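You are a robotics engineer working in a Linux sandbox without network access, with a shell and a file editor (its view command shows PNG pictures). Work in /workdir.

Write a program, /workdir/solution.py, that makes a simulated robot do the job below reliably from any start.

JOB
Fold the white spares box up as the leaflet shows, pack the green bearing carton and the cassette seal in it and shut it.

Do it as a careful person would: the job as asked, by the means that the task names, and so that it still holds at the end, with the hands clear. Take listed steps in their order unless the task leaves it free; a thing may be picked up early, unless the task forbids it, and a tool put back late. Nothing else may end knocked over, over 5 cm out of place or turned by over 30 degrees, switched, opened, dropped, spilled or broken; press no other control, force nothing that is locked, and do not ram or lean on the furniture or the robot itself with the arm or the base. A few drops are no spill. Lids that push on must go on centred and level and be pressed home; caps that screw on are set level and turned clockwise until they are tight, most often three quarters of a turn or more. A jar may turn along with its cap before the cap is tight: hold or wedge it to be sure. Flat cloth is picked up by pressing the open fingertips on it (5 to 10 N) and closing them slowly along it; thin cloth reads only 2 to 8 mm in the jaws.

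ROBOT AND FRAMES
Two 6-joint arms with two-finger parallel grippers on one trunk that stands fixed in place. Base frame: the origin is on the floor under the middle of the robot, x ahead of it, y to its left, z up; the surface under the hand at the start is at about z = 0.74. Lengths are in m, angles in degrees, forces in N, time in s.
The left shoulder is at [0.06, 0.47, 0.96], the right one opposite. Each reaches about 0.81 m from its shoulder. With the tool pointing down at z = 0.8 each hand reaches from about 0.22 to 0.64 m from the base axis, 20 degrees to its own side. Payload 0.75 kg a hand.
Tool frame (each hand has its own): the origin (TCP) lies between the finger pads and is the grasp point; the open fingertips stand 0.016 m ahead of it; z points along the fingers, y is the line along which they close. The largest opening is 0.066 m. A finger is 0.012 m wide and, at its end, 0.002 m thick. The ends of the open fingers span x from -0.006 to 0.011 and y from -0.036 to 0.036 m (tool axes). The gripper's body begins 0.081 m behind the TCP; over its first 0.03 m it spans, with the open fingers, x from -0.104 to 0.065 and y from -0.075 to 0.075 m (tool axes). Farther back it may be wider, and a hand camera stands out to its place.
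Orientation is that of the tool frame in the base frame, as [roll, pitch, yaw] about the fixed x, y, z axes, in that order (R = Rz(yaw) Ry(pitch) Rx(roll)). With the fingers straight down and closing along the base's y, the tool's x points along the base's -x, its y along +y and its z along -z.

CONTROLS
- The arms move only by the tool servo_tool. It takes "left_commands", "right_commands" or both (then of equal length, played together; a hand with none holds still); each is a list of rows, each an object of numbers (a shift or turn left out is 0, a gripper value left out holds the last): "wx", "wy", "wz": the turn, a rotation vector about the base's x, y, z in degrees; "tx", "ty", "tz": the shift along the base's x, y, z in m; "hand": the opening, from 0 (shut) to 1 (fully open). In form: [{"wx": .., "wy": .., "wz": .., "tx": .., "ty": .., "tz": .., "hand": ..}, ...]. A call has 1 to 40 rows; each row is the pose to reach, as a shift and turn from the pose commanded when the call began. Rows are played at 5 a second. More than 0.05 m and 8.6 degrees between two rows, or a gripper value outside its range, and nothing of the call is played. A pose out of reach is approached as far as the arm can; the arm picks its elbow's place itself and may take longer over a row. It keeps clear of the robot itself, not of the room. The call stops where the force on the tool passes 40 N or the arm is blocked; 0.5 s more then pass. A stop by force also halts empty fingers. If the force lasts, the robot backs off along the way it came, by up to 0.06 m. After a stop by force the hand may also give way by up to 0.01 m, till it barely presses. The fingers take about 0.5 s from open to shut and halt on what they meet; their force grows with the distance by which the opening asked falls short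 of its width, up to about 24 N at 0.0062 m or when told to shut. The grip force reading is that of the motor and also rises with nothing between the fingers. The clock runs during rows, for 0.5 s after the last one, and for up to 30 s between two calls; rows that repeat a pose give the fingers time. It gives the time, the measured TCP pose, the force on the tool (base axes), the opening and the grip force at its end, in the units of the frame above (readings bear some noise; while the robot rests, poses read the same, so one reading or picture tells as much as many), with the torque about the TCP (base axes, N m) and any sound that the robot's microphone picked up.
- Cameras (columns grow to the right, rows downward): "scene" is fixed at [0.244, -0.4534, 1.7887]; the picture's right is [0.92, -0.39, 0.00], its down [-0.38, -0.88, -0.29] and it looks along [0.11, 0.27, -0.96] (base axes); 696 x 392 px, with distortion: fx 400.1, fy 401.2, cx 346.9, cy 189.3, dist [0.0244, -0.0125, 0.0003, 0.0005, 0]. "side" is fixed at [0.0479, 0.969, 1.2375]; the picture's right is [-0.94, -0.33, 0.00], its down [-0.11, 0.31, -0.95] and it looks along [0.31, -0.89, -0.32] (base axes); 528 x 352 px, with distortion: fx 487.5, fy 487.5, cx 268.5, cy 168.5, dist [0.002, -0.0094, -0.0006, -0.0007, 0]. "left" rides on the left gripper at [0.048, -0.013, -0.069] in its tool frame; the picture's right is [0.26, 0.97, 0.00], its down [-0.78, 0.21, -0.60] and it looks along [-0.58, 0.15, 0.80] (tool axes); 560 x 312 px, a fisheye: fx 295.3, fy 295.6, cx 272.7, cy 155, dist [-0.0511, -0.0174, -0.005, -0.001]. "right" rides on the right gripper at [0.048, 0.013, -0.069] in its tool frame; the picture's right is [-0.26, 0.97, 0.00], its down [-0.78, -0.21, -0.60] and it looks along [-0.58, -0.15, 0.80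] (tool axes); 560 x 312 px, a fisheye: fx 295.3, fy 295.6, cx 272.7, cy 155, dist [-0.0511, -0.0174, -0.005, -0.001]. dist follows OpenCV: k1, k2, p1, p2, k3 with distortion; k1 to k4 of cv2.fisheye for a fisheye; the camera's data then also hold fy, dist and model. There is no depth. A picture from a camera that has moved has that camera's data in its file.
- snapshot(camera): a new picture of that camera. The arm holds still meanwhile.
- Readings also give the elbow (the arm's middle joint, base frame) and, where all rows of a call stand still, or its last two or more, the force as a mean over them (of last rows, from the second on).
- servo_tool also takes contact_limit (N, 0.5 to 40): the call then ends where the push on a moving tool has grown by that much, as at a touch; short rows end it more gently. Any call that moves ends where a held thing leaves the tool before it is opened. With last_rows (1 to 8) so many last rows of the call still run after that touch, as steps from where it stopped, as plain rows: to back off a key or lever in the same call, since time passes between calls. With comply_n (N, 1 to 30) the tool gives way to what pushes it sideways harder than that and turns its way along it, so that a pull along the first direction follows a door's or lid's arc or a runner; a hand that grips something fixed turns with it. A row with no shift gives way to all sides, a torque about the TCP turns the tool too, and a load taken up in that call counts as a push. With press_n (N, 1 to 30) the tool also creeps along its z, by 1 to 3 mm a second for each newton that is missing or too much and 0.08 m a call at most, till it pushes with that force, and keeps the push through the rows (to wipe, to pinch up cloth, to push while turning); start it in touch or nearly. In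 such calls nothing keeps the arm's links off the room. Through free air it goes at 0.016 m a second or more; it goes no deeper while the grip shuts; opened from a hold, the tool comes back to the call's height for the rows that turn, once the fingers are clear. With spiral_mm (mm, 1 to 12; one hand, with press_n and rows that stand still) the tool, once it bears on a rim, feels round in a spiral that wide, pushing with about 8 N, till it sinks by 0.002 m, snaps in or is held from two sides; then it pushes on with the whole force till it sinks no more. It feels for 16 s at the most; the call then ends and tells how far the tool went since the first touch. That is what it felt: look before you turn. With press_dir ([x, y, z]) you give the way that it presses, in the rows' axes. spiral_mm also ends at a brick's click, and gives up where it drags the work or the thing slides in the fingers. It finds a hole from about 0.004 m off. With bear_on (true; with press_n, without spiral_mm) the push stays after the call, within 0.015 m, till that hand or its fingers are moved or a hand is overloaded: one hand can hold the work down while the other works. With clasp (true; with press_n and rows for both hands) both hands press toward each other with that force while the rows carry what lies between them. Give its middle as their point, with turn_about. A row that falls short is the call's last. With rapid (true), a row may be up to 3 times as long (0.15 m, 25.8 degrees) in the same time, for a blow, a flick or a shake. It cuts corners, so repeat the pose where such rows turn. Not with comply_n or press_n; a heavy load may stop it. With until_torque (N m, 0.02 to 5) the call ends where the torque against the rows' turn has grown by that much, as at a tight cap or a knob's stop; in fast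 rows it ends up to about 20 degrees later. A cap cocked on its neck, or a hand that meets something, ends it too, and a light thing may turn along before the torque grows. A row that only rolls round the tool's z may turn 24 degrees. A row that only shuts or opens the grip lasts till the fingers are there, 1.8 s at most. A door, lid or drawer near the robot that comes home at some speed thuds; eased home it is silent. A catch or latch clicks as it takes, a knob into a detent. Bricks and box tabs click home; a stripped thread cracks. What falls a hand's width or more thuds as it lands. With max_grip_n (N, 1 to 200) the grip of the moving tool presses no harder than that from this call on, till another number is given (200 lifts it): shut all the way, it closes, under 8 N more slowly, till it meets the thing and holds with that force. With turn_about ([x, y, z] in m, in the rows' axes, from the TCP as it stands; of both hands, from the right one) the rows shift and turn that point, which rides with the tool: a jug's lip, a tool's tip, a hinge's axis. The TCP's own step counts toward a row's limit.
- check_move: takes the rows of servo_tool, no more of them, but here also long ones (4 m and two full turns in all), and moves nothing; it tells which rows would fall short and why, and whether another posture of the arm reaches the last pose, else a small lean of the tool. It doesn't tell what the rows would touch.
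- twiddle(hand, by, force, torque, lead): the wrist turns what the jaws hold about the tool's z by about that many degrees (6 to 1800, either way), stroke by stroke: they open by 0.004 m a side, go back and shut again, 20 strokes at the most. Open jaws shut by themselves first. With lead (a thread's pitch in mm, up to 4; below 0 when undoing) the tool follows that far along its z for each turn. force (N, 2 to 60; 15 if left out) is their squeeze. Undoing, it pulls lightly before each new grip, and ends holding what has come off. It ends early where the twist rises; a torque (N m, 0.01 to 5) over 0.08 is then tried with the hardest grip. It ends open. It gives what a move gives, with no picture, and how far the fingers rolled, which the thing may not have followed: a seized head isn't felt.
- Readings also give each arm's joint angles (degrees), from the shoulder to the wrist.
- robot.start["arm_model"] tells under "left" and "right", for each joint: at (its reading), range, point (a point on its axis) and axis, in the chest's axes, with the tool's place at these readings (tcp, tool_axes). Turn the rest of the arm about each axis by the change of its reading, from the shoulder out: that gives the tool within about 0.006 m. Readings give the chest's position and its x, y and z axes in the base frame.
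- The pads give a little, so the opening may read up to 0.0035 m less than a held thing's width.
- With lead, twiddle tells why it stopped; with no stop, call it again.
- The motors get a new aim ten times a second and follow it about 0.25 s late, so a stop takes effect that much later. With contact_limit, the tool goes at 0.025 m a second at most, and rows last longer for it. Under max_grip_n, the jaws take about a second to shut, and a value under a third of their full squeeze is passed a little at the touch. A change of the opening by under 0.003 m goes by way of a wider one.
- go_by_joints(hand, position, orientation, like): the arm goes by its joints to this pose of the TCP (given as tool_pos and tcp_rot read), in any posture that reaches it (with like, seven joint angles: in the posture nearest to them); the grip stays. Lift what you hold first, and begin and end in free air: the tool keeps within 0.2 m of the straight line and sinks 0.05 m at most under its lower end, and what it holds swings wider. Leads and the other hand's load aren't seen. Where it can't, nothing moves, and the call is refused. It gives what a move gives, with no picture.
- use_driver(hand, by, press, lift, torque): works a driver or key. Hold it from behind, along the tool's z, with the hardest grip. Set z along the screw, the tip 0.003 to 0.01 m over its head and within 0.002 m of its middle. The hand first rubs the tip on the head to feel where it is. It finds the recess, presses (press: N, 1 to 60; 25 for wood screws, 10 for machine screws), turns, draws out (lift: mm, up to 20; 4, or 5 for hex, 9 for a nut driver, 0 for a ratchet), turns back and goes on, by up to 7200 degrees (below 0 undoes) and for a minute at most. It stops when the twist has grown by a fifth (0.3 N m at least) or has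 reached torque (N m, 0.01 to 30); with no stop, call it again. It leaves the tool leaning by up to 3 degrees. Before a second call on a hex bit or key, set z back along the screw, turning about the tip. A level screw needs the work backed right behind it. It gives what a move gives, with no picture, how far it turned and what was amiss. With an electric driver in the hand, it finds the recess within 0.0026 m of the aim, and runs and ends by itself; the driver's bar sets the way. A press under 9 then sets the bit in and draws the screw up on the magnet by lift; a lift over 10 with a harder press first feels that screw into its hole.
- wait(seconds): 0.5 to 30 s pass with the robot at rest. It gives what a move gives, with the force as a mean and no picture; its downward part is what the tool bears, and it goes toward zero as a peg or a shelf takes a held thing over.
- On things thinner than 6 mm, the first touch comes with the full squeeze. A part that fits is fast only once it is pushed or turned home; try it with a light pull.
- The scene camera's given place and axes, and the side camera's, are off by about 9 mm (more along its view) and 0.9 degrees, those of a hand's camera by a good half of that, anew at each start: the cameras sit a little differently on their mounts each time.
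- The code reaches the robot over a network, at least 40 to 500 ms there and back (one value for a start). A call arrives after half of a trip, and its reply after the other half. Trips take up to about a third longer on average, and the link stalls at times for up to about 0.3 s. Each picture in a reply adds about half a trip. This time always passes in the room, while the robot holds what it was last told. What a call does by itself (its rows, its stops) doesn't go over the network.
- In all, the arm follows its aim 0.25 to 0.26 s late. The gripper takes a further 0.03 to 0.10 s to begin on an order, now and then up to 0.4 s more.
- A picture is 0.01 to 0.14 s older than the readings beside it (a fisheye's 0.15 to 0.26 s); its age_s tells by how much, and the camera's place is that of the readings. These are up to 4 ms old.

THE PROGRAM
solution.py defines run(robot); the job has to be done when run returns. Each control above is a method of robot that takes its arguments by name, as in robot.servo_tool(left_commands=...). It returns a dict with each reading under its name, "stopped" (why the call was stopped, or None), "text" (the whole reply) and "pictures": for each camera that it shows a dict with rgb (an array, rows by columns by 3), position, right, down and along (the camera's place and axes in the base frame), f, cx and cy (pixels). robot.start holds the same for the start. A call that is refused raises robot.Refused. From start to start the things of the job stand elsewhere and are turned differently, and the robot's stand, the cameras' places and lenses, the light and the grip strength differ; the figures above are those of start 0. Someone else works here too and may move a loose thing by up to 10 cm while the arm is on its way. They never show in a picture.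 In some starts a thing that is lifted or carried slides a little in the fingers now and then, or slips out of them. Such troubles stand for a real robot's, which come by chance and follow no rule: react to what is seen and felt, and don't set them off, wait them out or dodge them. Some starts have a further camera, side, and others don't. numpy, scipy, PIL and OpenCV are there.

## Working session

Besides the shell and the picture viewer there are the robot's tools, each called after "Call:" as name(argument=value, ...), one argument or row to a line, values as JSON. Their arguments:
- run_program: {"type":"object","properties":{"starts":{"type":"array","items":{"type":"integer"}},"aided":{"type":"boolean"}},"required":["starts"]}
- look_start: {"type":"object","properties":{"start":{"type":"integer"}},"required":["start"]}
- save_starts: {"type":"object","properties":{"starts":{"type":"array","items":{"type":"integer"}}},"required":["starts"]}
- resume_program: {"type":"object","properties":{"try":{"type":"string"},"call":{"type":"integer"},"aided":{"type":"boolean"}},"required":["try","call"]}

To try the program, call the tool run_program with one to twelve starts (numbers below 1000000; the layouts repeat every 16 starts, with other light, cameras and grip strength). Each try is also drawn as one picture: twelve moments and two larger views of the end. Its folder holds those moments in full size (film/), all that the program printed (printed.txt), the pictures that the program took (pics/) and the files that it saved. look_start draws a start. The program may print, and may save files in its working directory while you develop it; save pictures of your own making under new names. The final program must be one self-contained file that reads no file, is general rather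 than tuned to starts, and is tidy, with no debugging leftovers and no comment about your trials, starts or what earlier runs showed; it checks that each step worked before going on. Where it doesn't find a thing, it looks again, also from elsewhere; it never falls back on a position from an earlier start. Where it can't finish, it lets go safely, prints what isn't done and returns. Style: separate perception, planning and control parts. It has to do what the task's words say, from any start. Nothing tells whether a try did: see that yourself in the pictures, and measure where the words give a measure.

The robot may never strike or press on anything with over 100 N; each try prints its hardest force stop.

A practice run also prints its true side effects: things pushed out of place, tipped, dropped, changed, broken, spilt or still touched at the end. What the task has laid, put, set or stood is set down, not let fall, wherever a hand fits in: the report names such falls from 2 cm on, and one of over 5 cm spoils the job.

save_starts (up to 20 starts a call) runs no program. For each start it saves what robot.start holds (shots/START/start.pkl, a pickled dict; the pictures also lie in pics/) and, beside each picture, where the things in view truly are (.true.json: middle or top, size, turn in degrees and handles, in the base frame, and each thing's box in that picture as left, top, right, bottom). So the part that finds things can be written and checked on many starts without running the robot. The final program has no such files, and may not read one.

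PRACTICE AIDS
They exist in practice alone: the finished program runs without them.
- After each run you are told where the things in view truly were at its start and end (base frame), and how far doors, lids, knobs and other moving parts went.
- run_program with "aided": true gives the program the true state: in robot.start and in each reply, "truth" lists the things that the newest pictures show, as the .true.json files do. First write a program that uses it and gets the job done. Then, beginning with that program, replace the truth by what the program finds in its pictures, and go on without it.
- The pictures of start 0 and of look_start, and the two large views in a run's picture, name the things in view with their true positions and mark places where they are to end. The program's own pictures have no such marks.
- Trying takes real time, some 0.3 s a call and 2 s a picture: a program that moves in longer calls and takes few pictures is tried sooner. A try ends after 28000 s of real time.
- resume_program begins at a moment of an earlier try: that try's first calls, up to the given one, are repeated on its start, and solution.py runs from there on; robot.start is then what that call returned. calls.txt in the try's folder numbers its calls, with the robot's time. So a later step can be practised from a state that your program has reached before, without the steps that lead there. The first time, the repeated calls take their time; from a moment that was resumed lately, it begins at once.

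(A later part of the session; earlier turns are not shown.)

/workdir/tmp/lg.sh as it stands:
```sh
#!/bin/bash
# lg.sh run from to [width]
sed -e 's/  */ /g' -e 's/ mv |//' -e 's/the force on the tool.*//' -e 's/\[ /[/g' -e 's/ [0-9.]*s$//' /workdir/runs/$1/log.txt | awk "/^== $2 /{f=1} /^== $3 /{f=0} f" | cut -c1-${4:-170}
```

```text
truly, parts that move: white spares box right side turns from 90 (shut) to 0 (open) degrees: 0 at the start, 0 to 142.9 on the way, 89.6 at the end; white spares box right front ear turns from 90 (shut) to 0 (open) degrees: -0 at the start, -14.4 to 124.5 on the way, 89.6 at the end; white spares box right back ear turns from 90 (shut) to 0 (open) degrees: 0 at the start, -14.7 to 140.8 on the way, 89.4 at the end; white spares box front wall turns from 90 (shut) to 0 (open) degrees: -0 at the start, -1.4 to 92.4 on the way, 89.5 at the end; white spares box back wall turns from 90 (shut) to 0 (open) degrees: -0 at the start, -1.1 to 90.5 on the way, 87.8 at the end; white spares box wall top turns from 90 (shut) to 0 (open) degrees: -0 at the start, -0.1 to 84.1 on the way, 83 at the end; white spares box inner wall turns from 90 (shut) to 0 (open) degrees: 0 at the start, 0 to 120.6 on the way, 96.1 at the end; white spares box left side turns from 90 (shut) to 0 (open) degrees: 0 at the start, -0.2 to 139.8 on the way, 89.6 at the end
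setback: stopped in row 4 (right hand): the force on the tool passed its limit at 40 N (the readings are from 
setback: stopped in row 8 (left hand): the force on the tool passed its limit at 40 N (the readings are from a
The box is folded, packed and shut.
END call 593 t 1700.5 {'front': 90, 'rim': 86, 'inner': 93, 'back': 88, 'lid': 91, 'flap': 59, 'far': 89, 'ffe': 90, 'fbe': 84, 'fw'

start 63: the program ran to its end; ended at 1462 s after 545 calls; force stops 0; side effects: none; picture: runs/062_start63/film.png
truly, at the start (base frame, m): white spares box middle [0.452, -0.087, 0.741], turned 178.0 degrees; green bearing carton middle [0.61, 0.301, 0.754], turned 177.0 degrees; white spares box inside top [0.451, -0.089, 0.743], turned 178.0 degrees; cassette seal middle [0.601, 0.205, 0.752], turned -6.0 degrees; white spares box inner wall middle [0.458, 0.096, 0.741], turned to 0.0 degrees (shut 90.0, open 0.0); blue order tray middle [0.605, 0.253, 0.746], turned 174.0 degrees; white spares box wall top middle [0.457, 0.068, 0.741], turned to -0.0 degrees (shut 90.0, open 0.0); white spares box right side middle [0.33, -0.083, 0.741], turned to 0.0 degrees (shut 90.0, open 0.0); white spares box front wall middle [0.456, 0.04, 0.741], turned to -0.0 degrees (shut 90.0, open 0.0); white spares box right back ear middle [0.325, -0.209, 0.741], turned to 0.0 degrees (shut 90.0, open 0.0); white spares box right front ear middle [0.335, 0.045, 0.741], turned to -0.0 degrees (shut 90.0, open 0.0); white spares box left front ear middle [0.578, 0.036, 0.741], turned to -0.0 degrees (shut 90.0, open 0.0); white spares box back wall middle [0.447, -0.214, 0.741], turned to -0.0 degrees (shut 90.0, open 0.0); white spares box right lid wing middle [0.33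, -0.334, 0.741], turned to 0.0 degrees (shut 90.0, open 0.0); teal t-shirt middle [0.473, 0.602, 0.794], its own corners (two of the hem, then the upper outer ends) [[0.533, 0.609, 0.746], [0.522, 0.635, 0.745], [0.554, 0.603, 0.758], [0.511, 0.698, 0.783]], the middle of its top edge [0.453, 0.652, 0.848], 10% lying open; white spares box lid middle [0.442, -0.335, 0.741], turned to 0.0 degrees (shut 90.0, open 0.0)
truly, at the end (base frame, m): white spares box middle [0.355, -0.112, 0.741], turned -161.0 degrees; green bearing carton middle [0.381, -0.127, 0.753], turned 123.0 degrees; white spares box inside top [0.356, -0.114, 0.743], turned -161.0 degrees; cassette seal middle [0.319, -0.069, 0.751], turned -52.0 degrees; teal t-shirt middle [0.473, 0.602, 0.794], its own corners (two of the hem, then the upper outer ends) [[0.533, 0.609, 0.746], [0.522, 0.635, 0.745], [0.554, 0.603, 0.758], [0.511, 0.698, 0.783]], the middle of its top edge [0.453, 0.652, 0.848], 10% lying open; white spares box right lid wing middle [0.298, -0.231, 0.874], turned to 87.6 degrees (shut 90.0, open 0.0); white spares box lid middle [0.392, -0.221, 0.874], turned to 51.6 degrees (shut 90.0, open 0.0); white spares box lid flap middle [0.38, -0.186, 0.981], turned to 43.2 degrees (shut 90.0, open 0.0); grey laundry tote middle [0.58, 0.59, 0.782], turned 180.0 degrees; white spares box right back ear middle [0.322, -0.229, 0.767], turned to 86.3 degrees (shut 90.0, open 0.0); white spares box back wall middle [0.393, -0.224, 0.761], turned to 49.9 degrees (shut 90.0, open 0.0)
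truly, parts that move: white spares box inner wall turns from 90 (shut) to 0 (open) degrees: 0 at the start, 0 to 122.5 on the way, 94.5 at the end; white spares box wall top turns from 90 (shut) to 0 (open) degrees: -0 at the start, -0.2 to 86.2 on the way, 84.6 at the end; white spares box right side turns from 90 (shut) to 0 (open) degrees: 0 at the start, 0 to 144.3 on the way, 89.1 at the end; white spares box front wall turns from 90 (shut) to 0 (open) degrees: -0 at the start, -0.5 to 92.5 on the way, 89.4 at the end; white spares box right back ear turns from 90 (shut) to 0 (open) degrees: 0 at the start, -19.1 to 140.6 on the way, 86.3 at the end; white spares box right front ear turns from 90 (shut) to 0 (open) degrees: -0 at the start, -18.7 to 127 on the way, 89.6 at the end; white spares box left front ear turns from 90 (shut) to 0 (open) degrees: -0 at the start, -3.4 to 124 on the way, 89.6 at the end; white spares box back wall turns from 90 (shut) to 0 (open) degrees: -0 at the start, -0.5 to 90.5 on the way, 49.9 at the end
setback: stopped in row 2 (right hand): the held thing left the tool; the commanded pose is now the measured o
setback: the lid does not come down
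The box is folded, packed and shut.
END call 545 t 1462.0 {'front': 90, 'rim': 86, 'inner': 93, 'back': 94, 'lid': 75, 'flap': 82, 'far': 89, 'ffe': 90, 'fbe': 84, 'fw'

start 48: the program ran to its end; ended at 1565 s after 542 calls; force stops 0; side effects: none; picture: runs/062_start48/film.png
truly, at the start (base frame, m): white spares box middle [0.514, -0.236, 0.741], turned 172.0 degrees; green bearing carton middle [0.369, 0.178, 0.754], turned -149.0 degrees; white spares box inside top [0.514, -0.237, 0.743], turned 172.0 degrees; cassette seal middle [0.414, 0.093, 0.752], turned 28.0 degrees; blue order tray middle [0.392, 0.135, 0.746], turned -152.0 degrees; white spares box right side middle [0.393, -0.219, 0.741], turned to 0.0 degrees (shut 90.0, open 0.0); white spares box right back ear middle [0.376, -0.344, 0.741], turned to 0.0 degrees (shut 90.0, open 0.0); white spares box right front ear middle [0.411, -0.093, 0.741], turned to -0.0 degrees (shut 90.0, open 0.0); white spares box back wall middle [0.497, -0.361, 0.741], turned to -0.0 degrees (shut 90.0, open 0.0); white spares box front wall middle [0.531, -0.11, 0.741], turned to -0.0 degrees (shut 90.0, open 0.0); white spares box inner wall middle [0.539, -0.054, 0.741], turned to 0.0 degrees (shut 90.0, open 0.0); white spares box wall top middle [0.535, -0.082, 0.741], turned to -0.0 degrees (shut 90.0, open 0.0); white spares box right lid wing middle [0.369, -0.469, 0.741], turned to 0.0 degrees (shut 90.0, open 0.0); white spares box left side middle [0.634, -0.252, 0.741], turned to 0.0 degrees (shut 90.0, open 0.0); white spares box lid middle [0.48, -0.481, 0.741], turned to 0.0 degrees (shut 90.0, open 0.0); white spares box left back ear middle [0.617, -0.377, 0.741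], turned to 0.0 degrees (shut 90.0, open 0.0)
truly, at the end (base frame, m): white spares box middle [0.341, -0.119, 0.741], turned -160.0 degrees; green bearing carton middle [0.362, -0.122, 0.753], turned 126.0 degrees; white spares box inside top [0.342, -0.121, 0.743], turned -160.0 degrees; cassette seal middle [0.308, -0.08, 0.751], turned 5.0 degrees; teal t-shirt middle [0.422, 0.453, 0.794], its own corners (two of the hem, then the upper outer ends) [[0.483, 0.459, 0.746], [0.471, 0.485, 0.745], [0.503, 0.453, 0.758], [0.461, 0.548, 0.783]], the middle of its top edge [0.403, 0.502, 0.848], 10% lying open; grey laundry tote middle [0.53, 0.44, 0.782], turned -180.0 degrees; white spares box right back ear middle [0.309, -0.235, 0.767], turned to 89.6 degrees (shut 90.0, open 0.0); white spares box back wall middle [0.376, -0.216, 0.767], turned to 87.6 degrees (shut 90.0, open 0.0); red t-shirt middle [0.64, 0.431, 0.796], its own corners (two of the hem, then the upper outer ends) [[0.701, 0.368, 0.745], [0.694, 0.416, 0.746], [0.643, 0.55, 0.745], [0.735, 0.431, 0.745]], the middle of its top edge [0.634, 0.499, 0.817], 12% lying open
truly, parts that move: white spares box right side turns from 90 (shut) to 0 (open) degrees: 0 at the start, 0 to 143.6 on the way, 89.6 at the end; white spares box right back ear turns from 90 (shut) to 0 (open) degrees: 0 at the start, -17.2 to 141.4 on the way, 89.6 at the end; white spares box right front ear turns from 90 (shut) to 0 (open) degrees: -0 at the start, -16.8 to 127.3 on the way, 89.6 at the end; white spares box back wall turns from 90 (shut) to 0 (open) degrees: -0 at the start, -0.5 to 90.5 on the way, 87.6 at the end; white spares box front wall turns from 90 (shut) to 0 (open) degrees: -0 at the start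, -1.7 to 91.1 on the way, 89.4 at the end; white spares box inner wall turns from 90 (shut) to 0 (open) degrees: 0 at the start, 0 to 116.7 on the way, 93.1 at the end; white spares box wall top turns from 90 (shut) to 0 (open) degrees: -0 at the start, -0.1 to 86.7 on the way, 86.1 at the end; white spares box right lid wing turns from 90 (shut) to 0 (open) degrees: 0 at the start, 0 to 147.5 on the way, 87.9 at the end
The box is folded, packed and shut.
END call 542 t 1564.7 {'front': 90, 'rim': 86, 'inner': 93, 'back': 87, 'lid': 92, 'flap': 93, 'far': 89, 'ffe': 90, 'fbe': 84, 'fw'

start 57: the program ran to its end; ended at 1513 s after 558 calls; force stops 0; side effects: none; picture: runs/062_start57/film.png
truly, at the start (base frame, m): white spares box middle [0.45, -0.102, 0.741], turned 170.0 degrees; green bearing carton middle [0.541, 0.289, 0.754], turned 96.0 degrees; white spares box inside top [0.45, -0.104, 0.743], turned 170.0 degrees; cassette seal middle [0.445, 0.284, 0.752], turned -87.0 degrees; white spares box right side middle [0.331, -0.08, 0.741], turned to 0.0 degrees (shut 90.0, open 0.0); blue order tray middle [0.493, 0.287, 0.746], turned 93.0 degrees; white spares box right back ear middle [0.308, -0.204, 0.741], turned to 0.0 degrees (shut 90.0, open 0.0); white spares box back wall middle [0.427, -0.227, 0.741], turned to -0.0 degrees (shut 90.0, open 0.0); white spares box right front ear middle [0.354, 0.045, 0.741], turned to -0.0 degrees (shut 90.0, open 0.0); white spares box inner wall middle [0.483, 0.078, 0.741], turned to 0.0 degrees (shut 90.0, open 0.0); white spares box front wall middle [0.473, 0.022, 0.741], turned to -0.0 degrees (shut 90.0, open 0.0); white spares box wall top middle [0.478, 0.05, 0.741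], turned to -0.0 degrees (shut 90.0, open 0.0); white spares box right lid wing middle [0.295, -0.33, 0.741], turned to 0.0 degrees (shut 90.0, open 0.0); white spares box left side middle [0.57, -0.124, 0.741], turned to 0.0 degrees (shut 90.0, open 0.0); white spares box lid middle [0.405, -0.346, 0.741], turned to 0.0 degrees (shut 90.0, open 0.0); white spares box left back ear middle [0.547, -0.248, 0.741], turned to 0.0 degrees (shut 90.0, open 0.0)
truly, at the end (base frame, m): white spares box middle [0.355, -0.118, 0.741], turned -161.0 degrees; green bearing carton middle [0.384, -0.117, 0.753], turned 49.0 degrees; white spares box inside top [0.355, -0.119, 0.743], turned -161.0 degrees; cassette seal middle [0.32, -0.078, 0.751], turned -102.0 degrees; teal t-shirt middle [0.473, 0.602, 0.794], its own corners (two of the hem, then the upper outer ends) [[0.533, 0.609, 0.746], [0.522, 0.635, 0.745], [0.554, 0.603, 0.758], [0.511, 0.698, 0.783]], the middle of its top edge [0.453, 0.652, 0.848], 10% lying open; grey laundry tote middle [0.58, 0.59, 0.782], turned 180.0 degrees; white spares box right back ear middle [0.321, -0.233, 0.767], turned to 89.5 degrees (shut 90.0, open 0.0); blue order tray middle [0.494, 0.287, 0.746], turned 93.0 degrees; white spares box back wall middle [0.388, -0.215, 0.767], turned to 87.6 degrees (shut 90.0, open 0.0)
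truly, parts that move: white spares box right side turns from 90 (shut) to 0 (open) degrees: 0 at the start, 0 to 143.8 on the way, 89.6 at the end; white spares box right back ear turns from 90 (shut) to 0 (open) degrees: 0 at the start, -17.7 to 141.5 on the way, 89.5 at the end; white spares box back wall turns from 90 (shut) to 0 (open) degrees: -0 at the start, -1.4 to 90.5 on the way, 87.6 at the end; white spares box right front ear turns from 90 (shut) to 0 (open) degrees: -0 at the start, -17.4 to 126.9 on the way, 89.6 at the end; white spares box inner wall turns from 90 (shut) to 0 (open) degrees: 0 at the start, 0 to 116.8 on the way, 94.2 at the end; white spares box front wall turns from 90 (shut) to 0 (open) degrees: -0 at the start, -2.2 to 91 on the way, 89.4 at the end; white spares box wall top turns from 90 (shut) to 0 (open) degrees: -0 at the start, -0.2 to 86 on the way, 84.9 at the end; white spares box right lid wing turns from 90 (shut) to 0 (open) degrees: 0 at the start, 0 to 147.1 on the way, 87.9 at the end
The box is folded, packed and shut.
END call 558 t 1513.1 {'front': 90, 'rim': 86, 'inner': 93, 'back': 87, 'lid': 95, 'flap': 55, 'far': 89, 'ffe': 90, 'fbe': 83, 'fw'

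start 61: the program ran to its end; ended at 1756 s after 610 calls; force stops 0; side effects: none; picture: runs/062_start61/film.png
truly, at the start (base frame, m): white spares box middle [0.493, -0.195, 0.741], turned -162.0 degrees; green bearing carton middle [0.456, 0.095, 0.754], turned -37.0 degrees; white spares box inside top [0.494, -0.197, 0.743], turned -162.0 degrees; cassette seal middle [0.518, 0.168, 0.752], turned 140.0 degrees; white spares box right back ear middle [0.416, -0.353, 0.741], turned to 0.0 degrees (shut 90.0, open 0.0); white spares box right side middle [0.377, -0.233, 0.741], turned to 0.0 degrees (shut 90.0, open 0.0); white spares box back wall middle [0.532, -0.316, 0.741], turned to -0.0 degrees (shut 90.0, open 0.0); white spares box right lid wing middle [0.464, -0.469, 0.741], turned to 0.0 degrees (shut 90.0, open 0.0); white spares box lid middle [0.569, -0.432, 0.741], turned to 0.0 degrees (shut 90.0, open 0.0); blue order tray middle [0.487, 0.131, 0.746], turned -40.0 degrees; white spares box inner wall middle [0.437, -0.021, 0.741], turned to 0.0 degrees (shut 90.0, open 0.0); white spares box right front ear middle [0.338, -0.111, 0.741], turned to -0.0 degrees (shut 90.0, open 0.0); white spares box left back ear middle [0.647, -0.278, 0.741], turned to 0.0 degrees (shut 90.0, open 0.0); white spares box wall top middle [0.445, -0.048, 0.741], turned to -0.0 degrees (shut 90.0, open 0.0); white spares box front wall middle [0.454, -0.075, 0.741], turned to -0.0 degrees (shut 90.0, open 0.0); white spares box left side middle [0.609, -0.158, 0.741], turned to 0.0 degrees (shut 90.0, open 0.0)
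truly, at the end (base frame, m): white spares box middle [0.385, -0.11, 0.741], turned -159.0 degrees; green bearing carton middle [0.408, -0.123, 0.753], turned 35.0 degrees; white spares box inside top [0.386, -0.111, 0.743], turned -159.0 degrees; cassette seal middle [0.349, -0.072, 0.751], turned 104.0 degrees; teal t-shirt middle [0.523, 0.452, 0.794], its own corners (two of the hem, then the upper outer ends) [[0.583, 0.459, 0.746], [0.572, 0.485, 0.745], [0.604, 0.453, 0.758], [0.561, 0.548, 0.783]], the middle of its top edge [0.503, 0.502, 0.848], 10% lying open; white spares box right back ear middle [0.356, -0.226, 0.767], turned to 89.4 degrees (shut 90.0, open 0.0); grey laundry tote middle [0.63, 0.44, 0.782], turned 180.0 degrees; white spares box back wall middle [0.422, -0.205, 0.767], turned to 87.6 degrees (shut 90.0, open 0.0)
truly, parts that move: white spares box right back ear turns from 90 (shut) to 0 (open) degrees: 0 at the start, -18.7 to 136.2 on the way, 89.4 at the end; white spares box right side turns from 90 (shut) to 0 (open) degrees: 0 at the start, -0.1 to 144.2 on the way, 89.6 at the end; white spares box back wall turns from 90 (shut) to 0 (open) degrees: -0 at the start, -2.3 to 90.5 on the way, 87.6 at the end; white spares box right lid wing turns from 90 (shut) to 0 (open) degrees: 0 at the start, 0 to 146.4 on the way, 87.9 at the end; white spares box lid turns from 90 (shut) to 0 (open) degrees: 0 at the start, -0.6 to 94.4 on the way, 94.3 at the end; white spares box inner wall turns from 90 (shut) to 0 (open) degrees: 0 at the start, 0 to 120.9 on the way, 97.1 at the end; white spares box right front ear turns from 90 (shut) to 0 (open) degrees: -0 at the start, -18.4 to 122.8 on the way, 89.6 at the end; white spares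 box left back ear turns from 90 (shut) to 0 (open) degrees: 0 at the start, -16.4 to 141.1 on the way, 89.4 at the end
The box is folded, packed and shut.
END call 610 t 1756.1 {'front': 90, 'rim': 86, 'inner': 93, 'back': 88, 'lid': 93, 'flap': 55, 'far': 89, 'ffe': 90, 'fbe': 85, 'fw'

start 62: the program ran to its end; ended at 1147 s after 461 calls; force stops 10, the hardest at 40 N; side effects: none; picture: runs/062_start62/film.png
truly, at the start (base frame, m): white spares box middle [0.461, -0.232, 0.741], turned -169.0 degrees; green bearing carton middle [0.437, 0.081, 0.754], turned 61.0 degrees; white spares box inside top [0.461, -0.234, 0.743], turned -169.0 degrees; cassette seal middle [0.356, 0.131, 0.752], turned -122.0 degrees; white spares box right side middle [0.341, -0.255, 0.741], turned to 0.0 degrees (shut 90.0, open 0.0); blue order tray middle [0.396, 0.106, 0.746], turned 58.0 degrees; white spares box inner wall middle [0.426, -0.052, 0.741], turned to 0.0 degrees (shut 90.0, open 0.0); white spares box right back ear middle [0.365, -0.379, 0.741], turned to 0.0 degrees (shut 90.0, open 0.0); white spares box wall top middle [0.432, -0.08, 0.741], turned to -0.0 degrees (shut 90.0, open 0.0); white spares box right front ear middle [0.317, -0.13, 0.741], turned to -0.0 degrees (shut 90.0, open 0.0); white spares box front wall middle [0.437, -0.108, 0.741], turned to -0.0 degrees (shut 90.0, open 0.0); white spares box back wall middle [0.485, -0.357, 0.741], turned to -0.0 degrees (shut 90.0, open 0.0); white spares box right lid wing middle [0.398, -0.5, 0.741], turned to 0.0 degrees (shut 90.0, open 0.0); white spares box left front ear middle [0.556, -0.084, 0.741], turned to -0.0 degrees (shut 90.0, open 0.0); white spares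 box left side middle [0.58, -0.209, 0.741], turned to 0.0 degrees (shut 90.0, open 0.0); white spares box lid middle [0.507, -0.476, 0.741], turned to 0.0 degrees (shut 90.0, open 0.0)
truly, at the end (base frame, m): white spares box middle [0.434, -0.235, 0.741], turned 161.0 degrees; green bearing carton middle [0.437, 0.081, 0.754], turned 61.0 degrees; white spares box inside top [0.434, -0.236, 0.743], turned 161.0 degrees; cassette seal middle [0.356, 0.131, 0.752], turned -122.0 degrees; white spares box lid flap middle [0.318, -0.581, 0.742], turned to -0.2 degrees (shut 90.0, open 0.0); teal t-shirt middle [0.423, 0.452, 0.794], its own corners (two of the hem, then the upper outer ends) [[0.483, 0.459, 0.746], [0.472, 0.485, 0.745], [0.504, 0.453, 0.758], [0.461, 0.548, 0.783]], the middle of its top edge [0.403, 0.502, 0.848], 10% lying open; white spares box right lid wing middle [0.248, -0.438, 0.742], turned to 1.0 degrees (shut 90.0, open 0.0); white spares box lid middle [0.355, -0.47, 0.742], turned to 0.0 degrees (shut 90.0, open 0.0); white spares box left lid wing middle [0.46, -0.509, 0.742], turned to 1.2 degrees (shut 90.0, open 0.0); white spares box right back ear middle [0.281, -0.317, 0.752], turned to 0.1 degrees (shut 90.0, open 0.0); white spares box back wall middle [0.394, -0.355, 0.741], turned to -0.0 degrees (shut 90.0, open 0.0); grey laundry tote middle [0.53, 0.44, 0.782], turned 180.0 degrees; white spares box left back ear middle [0.509, -0.393, 0.746], turned to 0.1 degrees (shut 90.0, open 0.0); white spares box right side middle [0.321, -0.197, 0.752], turned to 25.5 degrees (shut 90.0, open 0.0); red t-shirt middle [0.64, 0.431, 0.796], its own corners (two of the hem, then the upper outer ends) [[0.701, 0.368, 0.745], [0.694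, 0.415, 0.746], [0.643, 0.55, 0.745], [0.736, 0.431, 0.745]], the middle of its top edge [0.634, 0.498, 0.817], 12% lying open
truly, parts that move: white spares box right side turns from 90 (shut) to 0 (open) degrees: 0 at the start, -0.1 to 50.5 on the way, 25.5 at the end; white spares box inner wall turns from 90 (shut) to 0 (open) degrees: 0 at the start, 0 to 0.2 on the way, 0.1 at the end; white spares box right back ear turns from 90 (shut) to 0 (open) degrees: 0 at the start, 0 to 0.2 on the way, 0.1 at the end; white spares box wall top turns from 90 (shut) to 0 (open) degrees: -0 at the start, -0.2 to -0 on the way, -0.1 at the end; white spares box right front ear turns from 90 (shut) to 0 (open) degrees: -0 at the start, -0 to 1.3 on the way, 0.6 at the end; white spares box front wall turns from 90 (shut) to 0 (open) degrees: -0 at the start, -0 to 8.1 on the way, 0.7 at the end; white spares box back wall turns from 90 (shut) to 0 (open) degrees: -0 at the start, -0.1 to 12.6 on the way, -0 at the end; white spares box right lid wing turns from 90 (shut) to 0 (open) degrees: 0 at the start, 0 to 1.4 on the way, 1 at the end
setback: stopped in row 3 (left hand): the force on the tool passed its limit at 40 N (the readings are from a
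setback: stopped in row 3 (left hand): the force on the tool passed its limit at 40 N (the readings are from a
setback: stopped in row 3 (left hand): the force on the tool passed its limit at 40 N (the readings are from a
setback: stopped in row 3 (left hand): the force on the tool passed its limit at 40 N (the readings are from a
setback: stopped in row 3 (left hand): the force on the tool passed its limit at 40 N (the readings are from a
setback: stopped in row 3 (left hand): the force on the tool passed its limit at 40 N (the readings are from a
setback: stopped in row 3 (left hand): the force on the tool passed its limit at 40 N (the readings are from a
setback: stopped in row 4 (left hand): the force on the tool passed its limit at 40 N (the readings are from a
setback: stopped in row 3 (left hand): the force on the tool passed its limit at 40 N (the readings are from a
setback: stopped in row 3 (left hand): the force on the tool passed its limit at 40 N (the readings are from a
Stopped: 10 tries were not enough to crease the far side. Not done: crease the far side; raise the far side; r
END call 461 t 1146.4 {'front': 0, 'rim': 0, 'inner': 0, 'back': 0, 'lid': 0, 'flap': 0, 'far': 9, 'ffe': 0, 'fbe': 0, 'fw': 0, 'nea

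start 52: the program ran to its end; ended at 1530 s after 542 calls; force stops 0; side effects: none; picture: runs/062_start52/film.png
truly, at the start (base frame, m): white spares box middle [0.414, -0.09, 0.741], turned 140.0 degrees; green bearing carton middle [0.505, 0.299, 0.754], turned 95.0 degrees; white spares box inside top [0.413, -0.092, 0.743], turned 140.0 degrees; cassette seal middle [0.409, 0.296, 0.752], turned -88.0 degrees; blue order tray middle [0.457, 0.298, 0.746], turned 92.0 degrees; white spares box right front ear middle [0.403, 0.085, 0.741], turned to 0.0 degrees (shut 90.0, open 0.0); white spares box right back ear middle [0.24, -0.109, 0.741], turned to 0.0 degrees (shut 90.0, open 0.0); white spares box right side middle [0.321, -0.012, 0.741], turned to 0.0 degrees (shut 90.0, open 0.0); white spares box back wall middle [0.333, -0.188, 0.741], turned to -0.0 degrees (shut 90.0, open 0.0); white spares box inner wall middle [0.532, 0.05, 0.741], turned to -0.0 degrees (shut 90.0, open 0.0); white spares box wall top middle [0.514, 0.029, 0.741], turned to -0.0 degrees (shut 90.0, open 0.0); white spares box front wall middle [0.495, 0.007, 0.741], turned to -0.0 degrees (shut 90.0, open 0.0); white spares box right lid wing middle [0.167, -0.212, 0.741], turned to 0.0 degrees (shut 90.0, open 0.0); white spares box lid middle [0.255, -0.281, 0.741], turned to -0.0 degrees (shut 90.0, open 0.0); teal t-shirt middle [0.423, 0.552, 0.794], its own corners (two of the hem, then the upper outer ends) [[0.483, 0.559, 0.746], [0.472, 0.585, 0.745], [0.504, 0.553, 0.758], [0.461, 0.648, 0.783]], the middle of its top edge [0.403, 0.602, 0.848], 10% lying open; white spares box left back ear middle [0.426, -0.265, 0.741], turned to 0.0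 degrees (shut 90.0, open 0.0)
truly, at the end (base frame, m): white spares box middle [0.34, -0.119, 0.741], turned -160.0 degrees; green bearing carton middle [0.362, -0.13, 0.753], turned 35.0 degrees; white spares box inside top [0.341, -0.121, 0.743], turned -160.0 degrees; cassette seal middle [0.305, -0.081, 0.751], turned -146.0 degrees; teal t-shirt middle [0.423, 0.552, 0.794], its own corners (two of the hem, then the upper outer ends) [[0.483, 0.559, 0.746], [0.472, 0.585, 0.745], [0.504, 0.553, 0.758], [0.461, 0.648, 0.783]], the middle of its top edge [0.403, 0.602, 0.848], 10% lying open; grey laundry tote middle [0.53, 0.54, 0.782], turned 180.0 degrees; white spares box right back ear middle [0.31, -0.235, 0.767], turned to 89.6 degrees (shut 90.0, open 0.0); blue order tray middle [0.457, 0.299, 0.746], turned 93.0 degrees; white spares box back wall middle [0.376, -0.216, 0.767], turned to 87.6 degrees (shut 90.0, open 0.0); red t-shirt middle [0.64, 0.531, 0.796], its own corners (two of the hem, then the upper outer ends) [[0.701, 0.468, 0.745], [0.694, 0.515, 0.746], [0.643, 0.65, 0.745], [0.736, 0.531, 0.745]], the middle of its top edge [0.634, 0.598, 0.817], 12% lying open; orange cloth middle [0.611, -0.698, 0.758], its own corners [[0.595, -0.716, 0.741], [0.55, -0.639, 0.741], [0.63, -0.608, 0.741], [0.65, -0.773, 0.741]], 26% lying open
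truly, parts that move: white spares box right front ear turns from 90 (shut) to 0 (open) degrees: 0 at the start, -18.9 to 128 on the way, 89.6 at the end; white spares box right back ear turns from 90 (shut) to 0 (open) degrees: 0 at the start, -19.3 to 141.1 on the way, 89.6 at the end; white spares box right side turns from 90 (shut) to 0 (open) degrees: 0 at the start, 0 to 144.4 on the way, 89.6 at the end; white spares box back wall turns from 90 (shut) to 0 (open) degrees: -0 at the start, -1.7 to 90.5 on the way, 87.6 at the end; white spares box inner wall turns from 90 (shut) to 0 (open) degrees: -0 at the start, -0 to 121.2 on the way, 94.2 at the end; white spares box wall top turns from 90 (shut) to 0 (open) degrees: -0 at the start, -0.2 to 85.7 on the way, 85 at the end; white spares box front wall turns from 90 (shut) to 0 (open) degrees: -0 at the start, -1.3 to 91.2 on the way, 89.4 at the end; white spares box right lid wing turns from 90 (shut) to 0 (open) degrees: 0 at the start, 0 to 148.2 on the way, 88.2 at the end
The box is folded, packed and shut.
END call 542 t 1529.5 {'front': 90, 'rim': 86, 'inner': 93, 'back': 88, 'lid': 91, 'flap': 62, 'far': 89, 'ffe': 90, 'fbe': 85, 'fw'

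start 55: the program ran to its end; ended at 1440 s after 527 calls; force stops 0; side effects: none; picture: runs/062_start55/film.png
truly, at the start (base frame, m): white spares box middle [0.389, -0.094, 0.741], turned 180.0 degrees; green bearing carton middle [0.58, 0.174, 0.754], turned 51.0 degrees; white spares box inside top [0.389, -0.096, 0.743], turned 180.0 degrees; cassette seal middle [0.509, 0.238, 0.752], turned -132.0 degrees; white spares box right side middle [0.267, -0.093, 0.741], turned to 0.0 degrees (shut 90.0, open 0.0); white spares box front wall middle [0.39, 0.033, 0.741], turned to -0.0 degrees (shut 90.0, open 0.0); white spares box back wall middle [0.388, -0.221, 0.741], turned to -0.0 degrees (shut 90.0, open 0.0); white spares box right front ear middle [0.269, 0.034, 0.741], turned to -0.0 degrees (shut 90.0, open 0.0); white spares box right back ear middle [0.267, -0.219, 0.741], turned to 0.0 degrees (shut 90.0, open 0.0); white spares box wall top middle [0.39, 0.061, 0.741], turned to -0.0 degrees (shut 90.0, open 0.0); white spares box left side middle [0.511, -0.095, 0.741], turned to 0.0 degrees (shut 90.0, open 0.0); white spares box inner wall middle [0.391, 0.089, 0.741], turned to 0.0 degrees (shut 90.0, open 0.0); white spares box left front ear middle [0.512, 0.032, 0.741], turned to -0.0 degrees (shut 90.0, open 0.0); white spares box left back ear middle [0.51, -0.221, 0.741], turned to 0.0 degrees (shut 90.0, open 0.0); blue order tray middle [0.545, 0.206, 0.746], turned 48.0 degrees; white spares box lid middle [0.387, -0.342, 0.741], turned to 0.0 degrees (shut 90.0, open 0.0)
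truly, at the end (base frame, m): white spares box middle [0.35, -0.12, 0.741], turned -161.0 degrees; green bearing carton middle [0.374, -0.14, 0.753], turned 18.0 degrees; white spares box inside top [0.35, -0.122, 0.743], turned -161.0 degrees; cassette seal middle [0.315, -0.083, 0.751], turned -176.0 degrees; teal t-shirt middle [0.423, 0.552, 0.794], its own corners (two of the hem, then the upper outer ends) [[0.483, 0.559, 0.746], [0.472, 0.585, 0.745], [0.504, 0.553, 0.758], [0.461, 0.648, 0.783]], the middle of its top edge [0.403, 0.602, 0.848], 10% lying open; grey laundry tote middle [0.53, 0.54, 0.782], turned 180.0 degrees; white spares box right back ear middle [0.316, -0.235, 0.767], turned to 89.5 degrees (shut 90.0, open 0.0); white spares box back wall middle [0.383, -0.217, 0.767], turned to 87.6 degrees (shut 90.0, open 0.0); red t-shirt middle [0.64, 0.531, 0.796], its own corners (two of the hem, then the upper outer ends) [[0.701, 0.468, 0.745], [0.694, 0.515, 0.746], [0.643, 0.65, 0.745], [0.736, 0.531, 0.745]], the middle of its top edge [0.634, 0.598, 0.817], 12% lying open; orange cloth middle [0.611, -0.698, 0.758], its own corners [[0.595, -0.716, 0.741], [0.55, -0.639, 0.741], [0.63, -0.608, 0.741], [0.65, -0.773, 0.741]], 26% lying open
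truly, parts that move: white spares box right side turns from 90 (shut) to 0 (open) degrees: 0 at the start, 0 to 143.4 on the way, 89.6 at the end; white spares box front wall turns from 90 (shut) to 0 (open) degrees: -0 at the start, -1.6 to 91.8 on the way, 89.4 at the end; white spares box back wall turns from 90 (shut) to 0 (open) degrees: -0 at the start, -1.4 to 90.5 on the way, 87.6 at the end; white spares box right front ear turns from 90 (shut) to 0 (open) degrees: -0 at the start, -16 to 128.1 on the way, 89.6 at the end; white spares box right back ear turns from 90 (shut) to 0 (open) degrees: 0 at the start, -16.4 to 141.7 on the way, 89.5 at the end; white spares box wall top turns from 90 (shut) to 0 (open) degrees: -0 at the start, -0.2 to 89.3 on the way, 88.7 at the end; white spares box left side turns from 90 (shut) to 0 (open) degrees: 0 at the start, -0.4 to 142.8 on the way, 89.6 at the end; white spares box inner wall turns from 90 (shut) to 0 (open) degrees: 0 at the start, 0 to 109.8 on the way, 90.5 at the end
The box is folded, packed and shut.
END call 527 t None {'front': 90, 'rim': 86, 'inner': 93, 'back': 88, 'lid': 92, 'flap': 58, 'far': 89, 'ffe': 90, 'fbe': 85, 'fw'

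start 49: the program ran to its end; ended at 1637 s after 550 calls; force stops 0; side effects: none; picture: runs/062_start49/film.png
truly, at the start (base frame, m): white spares box middle [0.394, -0.088, 0.741], turned 171.0 degrees; green bearing carton middle [0.385, 0.269, 0.754], turned -137.0 degrees; white spares box inside top [0.394, -0.09, 0.743], turned 171.0 degrees; cassette seal middle [0.446, 0.195, 0.752], turned 40.0 degrees; white spares box back wall middle [0.374, -0.213, 0.741], turned to -0.0 degrees (shut 90.0, open 0.0); white spares box left side middle [0.514, -0.107, 0.741], turned to 0.0 degrees (shut 90.0, open 0.0); white spares box right side middle [0.274, -0.069, 0.741], turned to 0.0 degrees (shut 90.0, open 0.0); blue order tray middle [0.415, 0.232, 0.746], turned -140.0 degrees; white spares box front wall middle [0.414, 0.037, 0.741], turned to -0.0 degrees (shut 90.0, open 0.0); white spares box left back ear middle [0.495, -0.232, 0.741], turned to 0.0 degrees (shut 90.0, open 0.0); white spares box right back ear middle [0.255, -0.194, 0.741], turned to 0.0 degrees (shut 90.0, open 0.0); white spares box wall top middle [0.418, 0.065, 0.741], turned to -0.0 degrees (shut 90.0, open 0.0); white spares box left front ear middle [0.534, 0.019, 0.741], turned to -0.0 degrees (shut 90.0, open 0.0); white spares box right front ear middle [0.294, 0.057, 0.741], turned to -0.0 degrees (shut 90.0, open 0.0); white spares box inner wall middle [0.422, 0.093, 0.741], turned to 0.0 degrees (shut 90.0, open 0.0); white spares box lid middle [0.356, -0.333, 0.741], turned to 0.0 degrees (shut 90.0, open 0.0)
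truly, at the end (base frame, m): white spares box middle [0.341, -0.129, 0.741], turned -160.0 degrees; green bearing carton middle [0.365, -0.142, 0.753], turned 125.0 degrees; white spares box inside top [0.342, -0.13, 0.743], turned -160.0 degrees; cassette seal middle [0.304, -0.09, 0.751], turned 2.0 degrees; teal t-shirt middle [0.422, 0.553, 0.794], its own corners (two of the hem, then the upper outer ends) [[0.482, 0.559, 0.746], [0.471, 0.585, 0.745], [0.503, 0.553, 0.758], [0.461, 0.648, 0.783]], the middle of its top edge [0.403, 0.602, 0.848], 10% lying open; grey laundry tote middle [0.53, 0.54, 0.782], turned -180.0 degrees; white spares box right back ear middle [0.311, -0.245, 0.767], turned to 89.6 degrees (shut 90.0, open 0.0); white spares box back wall middle [0.377, -0.225, 0.767], turned to 87.6 degrees (shut 90.0, open 0.0); red t-shirt middle [0.64, 0.531, 0.796], its own corners (two of the hem, then the upper outer ends) [[0.701, 0.468, 0.745], [0.694, 0.516, 0.746], [0.643, 0.65, 0.745], [0.735, 0.531, 0.745]], the middle of its top edge [0.634, 0.599, 0.817], 12% lying open; blue order tray middle [0.418, 0.229, 0.746], turned -140.0 degrees
truly, parts that move: white spares box back wall turns from 90 (shut) to 0 (open) degrees: -0 at the start, -1.4 to 90.5 on the way, 87.6 at the end; white spares box left side turns from 90 (shut) to 0 (open) degrees: 0 at the start, 0 to 142.8 on the way, 89.6 at the end; white spares box right side turns from 90 (shut) to 0 (open) degrees: 0 at the start, 0 to 142.9 on the way, 89.6 at the end; white spares box front wall turns from 90 (shut) to 0 (open) degrees: -0 at the start, -1.8 to 91.8 on the way, 89.5 at the end; white spares box left back ear turns from 90 (shut) to 0 (open) degrees: 0 at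 the start, -14.5 to 141.5 on the way, 89.6 at the end; white spares box right back ear turns from 90 (shut) to 0 (open) degrees: 0 at the start, -14.7 to 141.8 on the way, 89.6 at the end; white spares box wall top turns from 90 (shut) to 0 (open) degrees: -0 at the start, -0.2 to 85 on the way, 84.3 at the end; white spares box left front ear turns from 90 (shut) to 0 (open) degrees: -0 at the start, -14.2 to 124.6 on the way, 89.6 at the end
The box is folded, packed and shut.
END call 550 t None {'front': 90, 'rim': 86, 'inner': 93, 'back': 88, 'lid': 93, 'flap': 63, 'far': 89, 'ffe': 90, 'fbe': 85, 'fw'

start 51: the program ran to its end; ended at 2436 s after 916 calls; force stops 9, the hardest at 40 N; side effects: none; picture: runs/062_start51/film.png
truly, at the start (base frame, m): white spares box middle [0.425, -0.259, 0.741], turned 155.0 degrees; green bearing carton middle [0.393, 0.124, 0.754], turned -103.0 degrees; white spares box inside top [0.424, -0.261, 0.743], turned 155.0 degrees; cassette seal middle [0.486, 0.098, 0.752], turned 74.0 degrees; white spares box right side middle [0.315, -0.207, 0.741], turned to 0.0 degrees (shut 90.0, open 0.0); white spares box right back ear middle [0.261, -0.321, 0.741], turned to 0.0 degrees (shut 90.0, open 0.0); white spares box back wall middle [0.37, -0.374, 0.741], turned to -0.0 degrees (shut 90.0, open 0.0); white spares box right front ear middle [0.37, -0.092, 0.741], turned to -0.0 degrees (shut 90.0, open 0.0); white spares box front wall middle [0.479, -0.145, 0.741], turned to -0.0 degrees (shut 90.0, open 0.0); white spares box wall top middle [0.491, -0.119, 0.741], turned to -0.0 degrees (shut 90.0, open 0.0); blue order tray middle [0.439, 0.111, 0.746], turned -106.0 degrees; white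 spares box left side middle [0.534, -0.311, 0.741], turned to 0.0 degrees (shut 90.0, open 0.0); white spares box inner wall middle [0.503, -0.094, 0.741], turned to 0.0 degrees (shut 90.0, open 0.0); white spares box left back ear middle [0.48, -0.425, 0.741], turned to 0.0 degrees (shut 90.0, open 0.0); white spares box right lid wing middle [0.216, -0.439, 0.741], turned to 0.0 degrees (shut 90.0, open 0.0); white spares box left front ear middle [0.589, -0.196, 0.741], turned to -0.0 degrees (shut 90.0, open 0.0)
truly, at the end (base frame, m): white spares box middle [0.343, -0.131, 0.741], turned -159.0 degrees; green bearing carton middle [0.37, -0.145, 0.753], turned -144.0 degrees; white spares box inside top [0.344, -0.133, 0.743], turned -159.0 degrees; cassette seal middle [0.307, -0.094, 0.751], turned 47.0 degrees; teal t-shirt middle [0.422, 0.453, 0.794], its own corners (two of the hem, then the upper outer ends) [[0.483, 0.459, 0.746], [0.471, 0.485, 0.745], [0.503, 0.453, 0.758], [0.461, 0.548, 0.783]], the middle of its top edge [0.403, 0.502, 0.848], 10% lying open; grey laundry tote middle [0.53, 0.44, 0.782], turned -180.0 degrees; white spares box right back ear middle [0.314, -0.248, 0.767], turned to 89.5 degrees (shut 90.0, open 0.0); white spares box back wall middle [0.38, -0.227, 0.767], turned to 87.9 degrees (shut 90.0, open 0.0); red t-shirt middle [0.64, 0.431, 0.796], its own corners (two of the hem, then the upper outer ends) [[0.701, 0.368, 0.745], [0.694, 0.416, 0.746], [0.643, 0.55, 0.745], [0.735, 0.431, 0.745]], the middle of its top edge [0.634, 0.499, 0.817], 12% lying open
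truly, parts that move: white spares box right side turns from 90 (shut) to 0 (open) degrees: 0 at the start, -0.1 to 144.6 on the way, 89.6 at the end; white spares box right back ear turns from 90 (shut) to 0 (open) degrees: 0 at the start, -19.9 to 141.6 on the way, 89.5 at the end; white spares box back wall turns from 90 (shut) to 0 (open) degrees: -0 at the start, -1.2 to 90.5 on the way, 87.9 at the end; white spares box right front ear turns from 90 (shut) to 0 (open) degrees: -0 at the start, -19.5 to 127.4 on the way, 89.6 at the end; white spares box front wall turns from 90 (shut) to 0 (open) degrees: -0 at the start, -1.9 to 91.1 on the way, 89.5 at the end; white spares box wall top turns from 90 (shut) to 0 (open) degrees: -0 at the start, -0.2 to 86.7 on the way, 86 at the end; white spares box left side turns from 90 (shut) to 0 (open) degrees: 0 at the start, 0 to 144.4 on the way, 89.6 at the end; white spares box inner wall turns from 90 (shut) to 0 (open) degrees: 0 at the start, 0 to 120.3 on the way, 94.1 at the end
setback: stopped in row 3 (left hand): the force on the tool passed its limit at 40 N (the readings are from a
setback: stopped in row 4 (left hand): the force on the tool passed its limit at 40 N (the readings are from a
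setback: stopped in row 4 (left hand): the force on the tool passed its limit at 40 N (the readings are from a
setback: stopped in row 3 (left hand): the force on the tool passed its limit at 40 N (the readings are from a
setback: stopped in row 3 (left hand): the force on the tool passed its limit at 40 N (the readings are from a
setback: stopped in row 3 (left hand): the force on the tool passed its limit at 40 N (the readings are from a
setback: stopped in row 3 (left hand): the force on the tool passed its limit at 40 N (the readings are from a
setback: stopped in row 3 (left hand): the force on the tool passed its limit at 40 N (the readings are from a
setback: stopped in row 4 (left hand): the force on the tool passed its limit at 40 N (the readings are from a
The box is folded, packed and shut.
END call 916 t 2435.5 {'front': 90, 'rim': 86, 'inner': 93, 'back': 88, 'lid': 90, 'flap': 91, 'far': 89, 'ffe': 90, 'fbe': 81, 'fw'
```

```bash
cd /workdir/tmp; ./lg.sh 062_start62 1 1 230 | head -90
```

```text
(no output)
```

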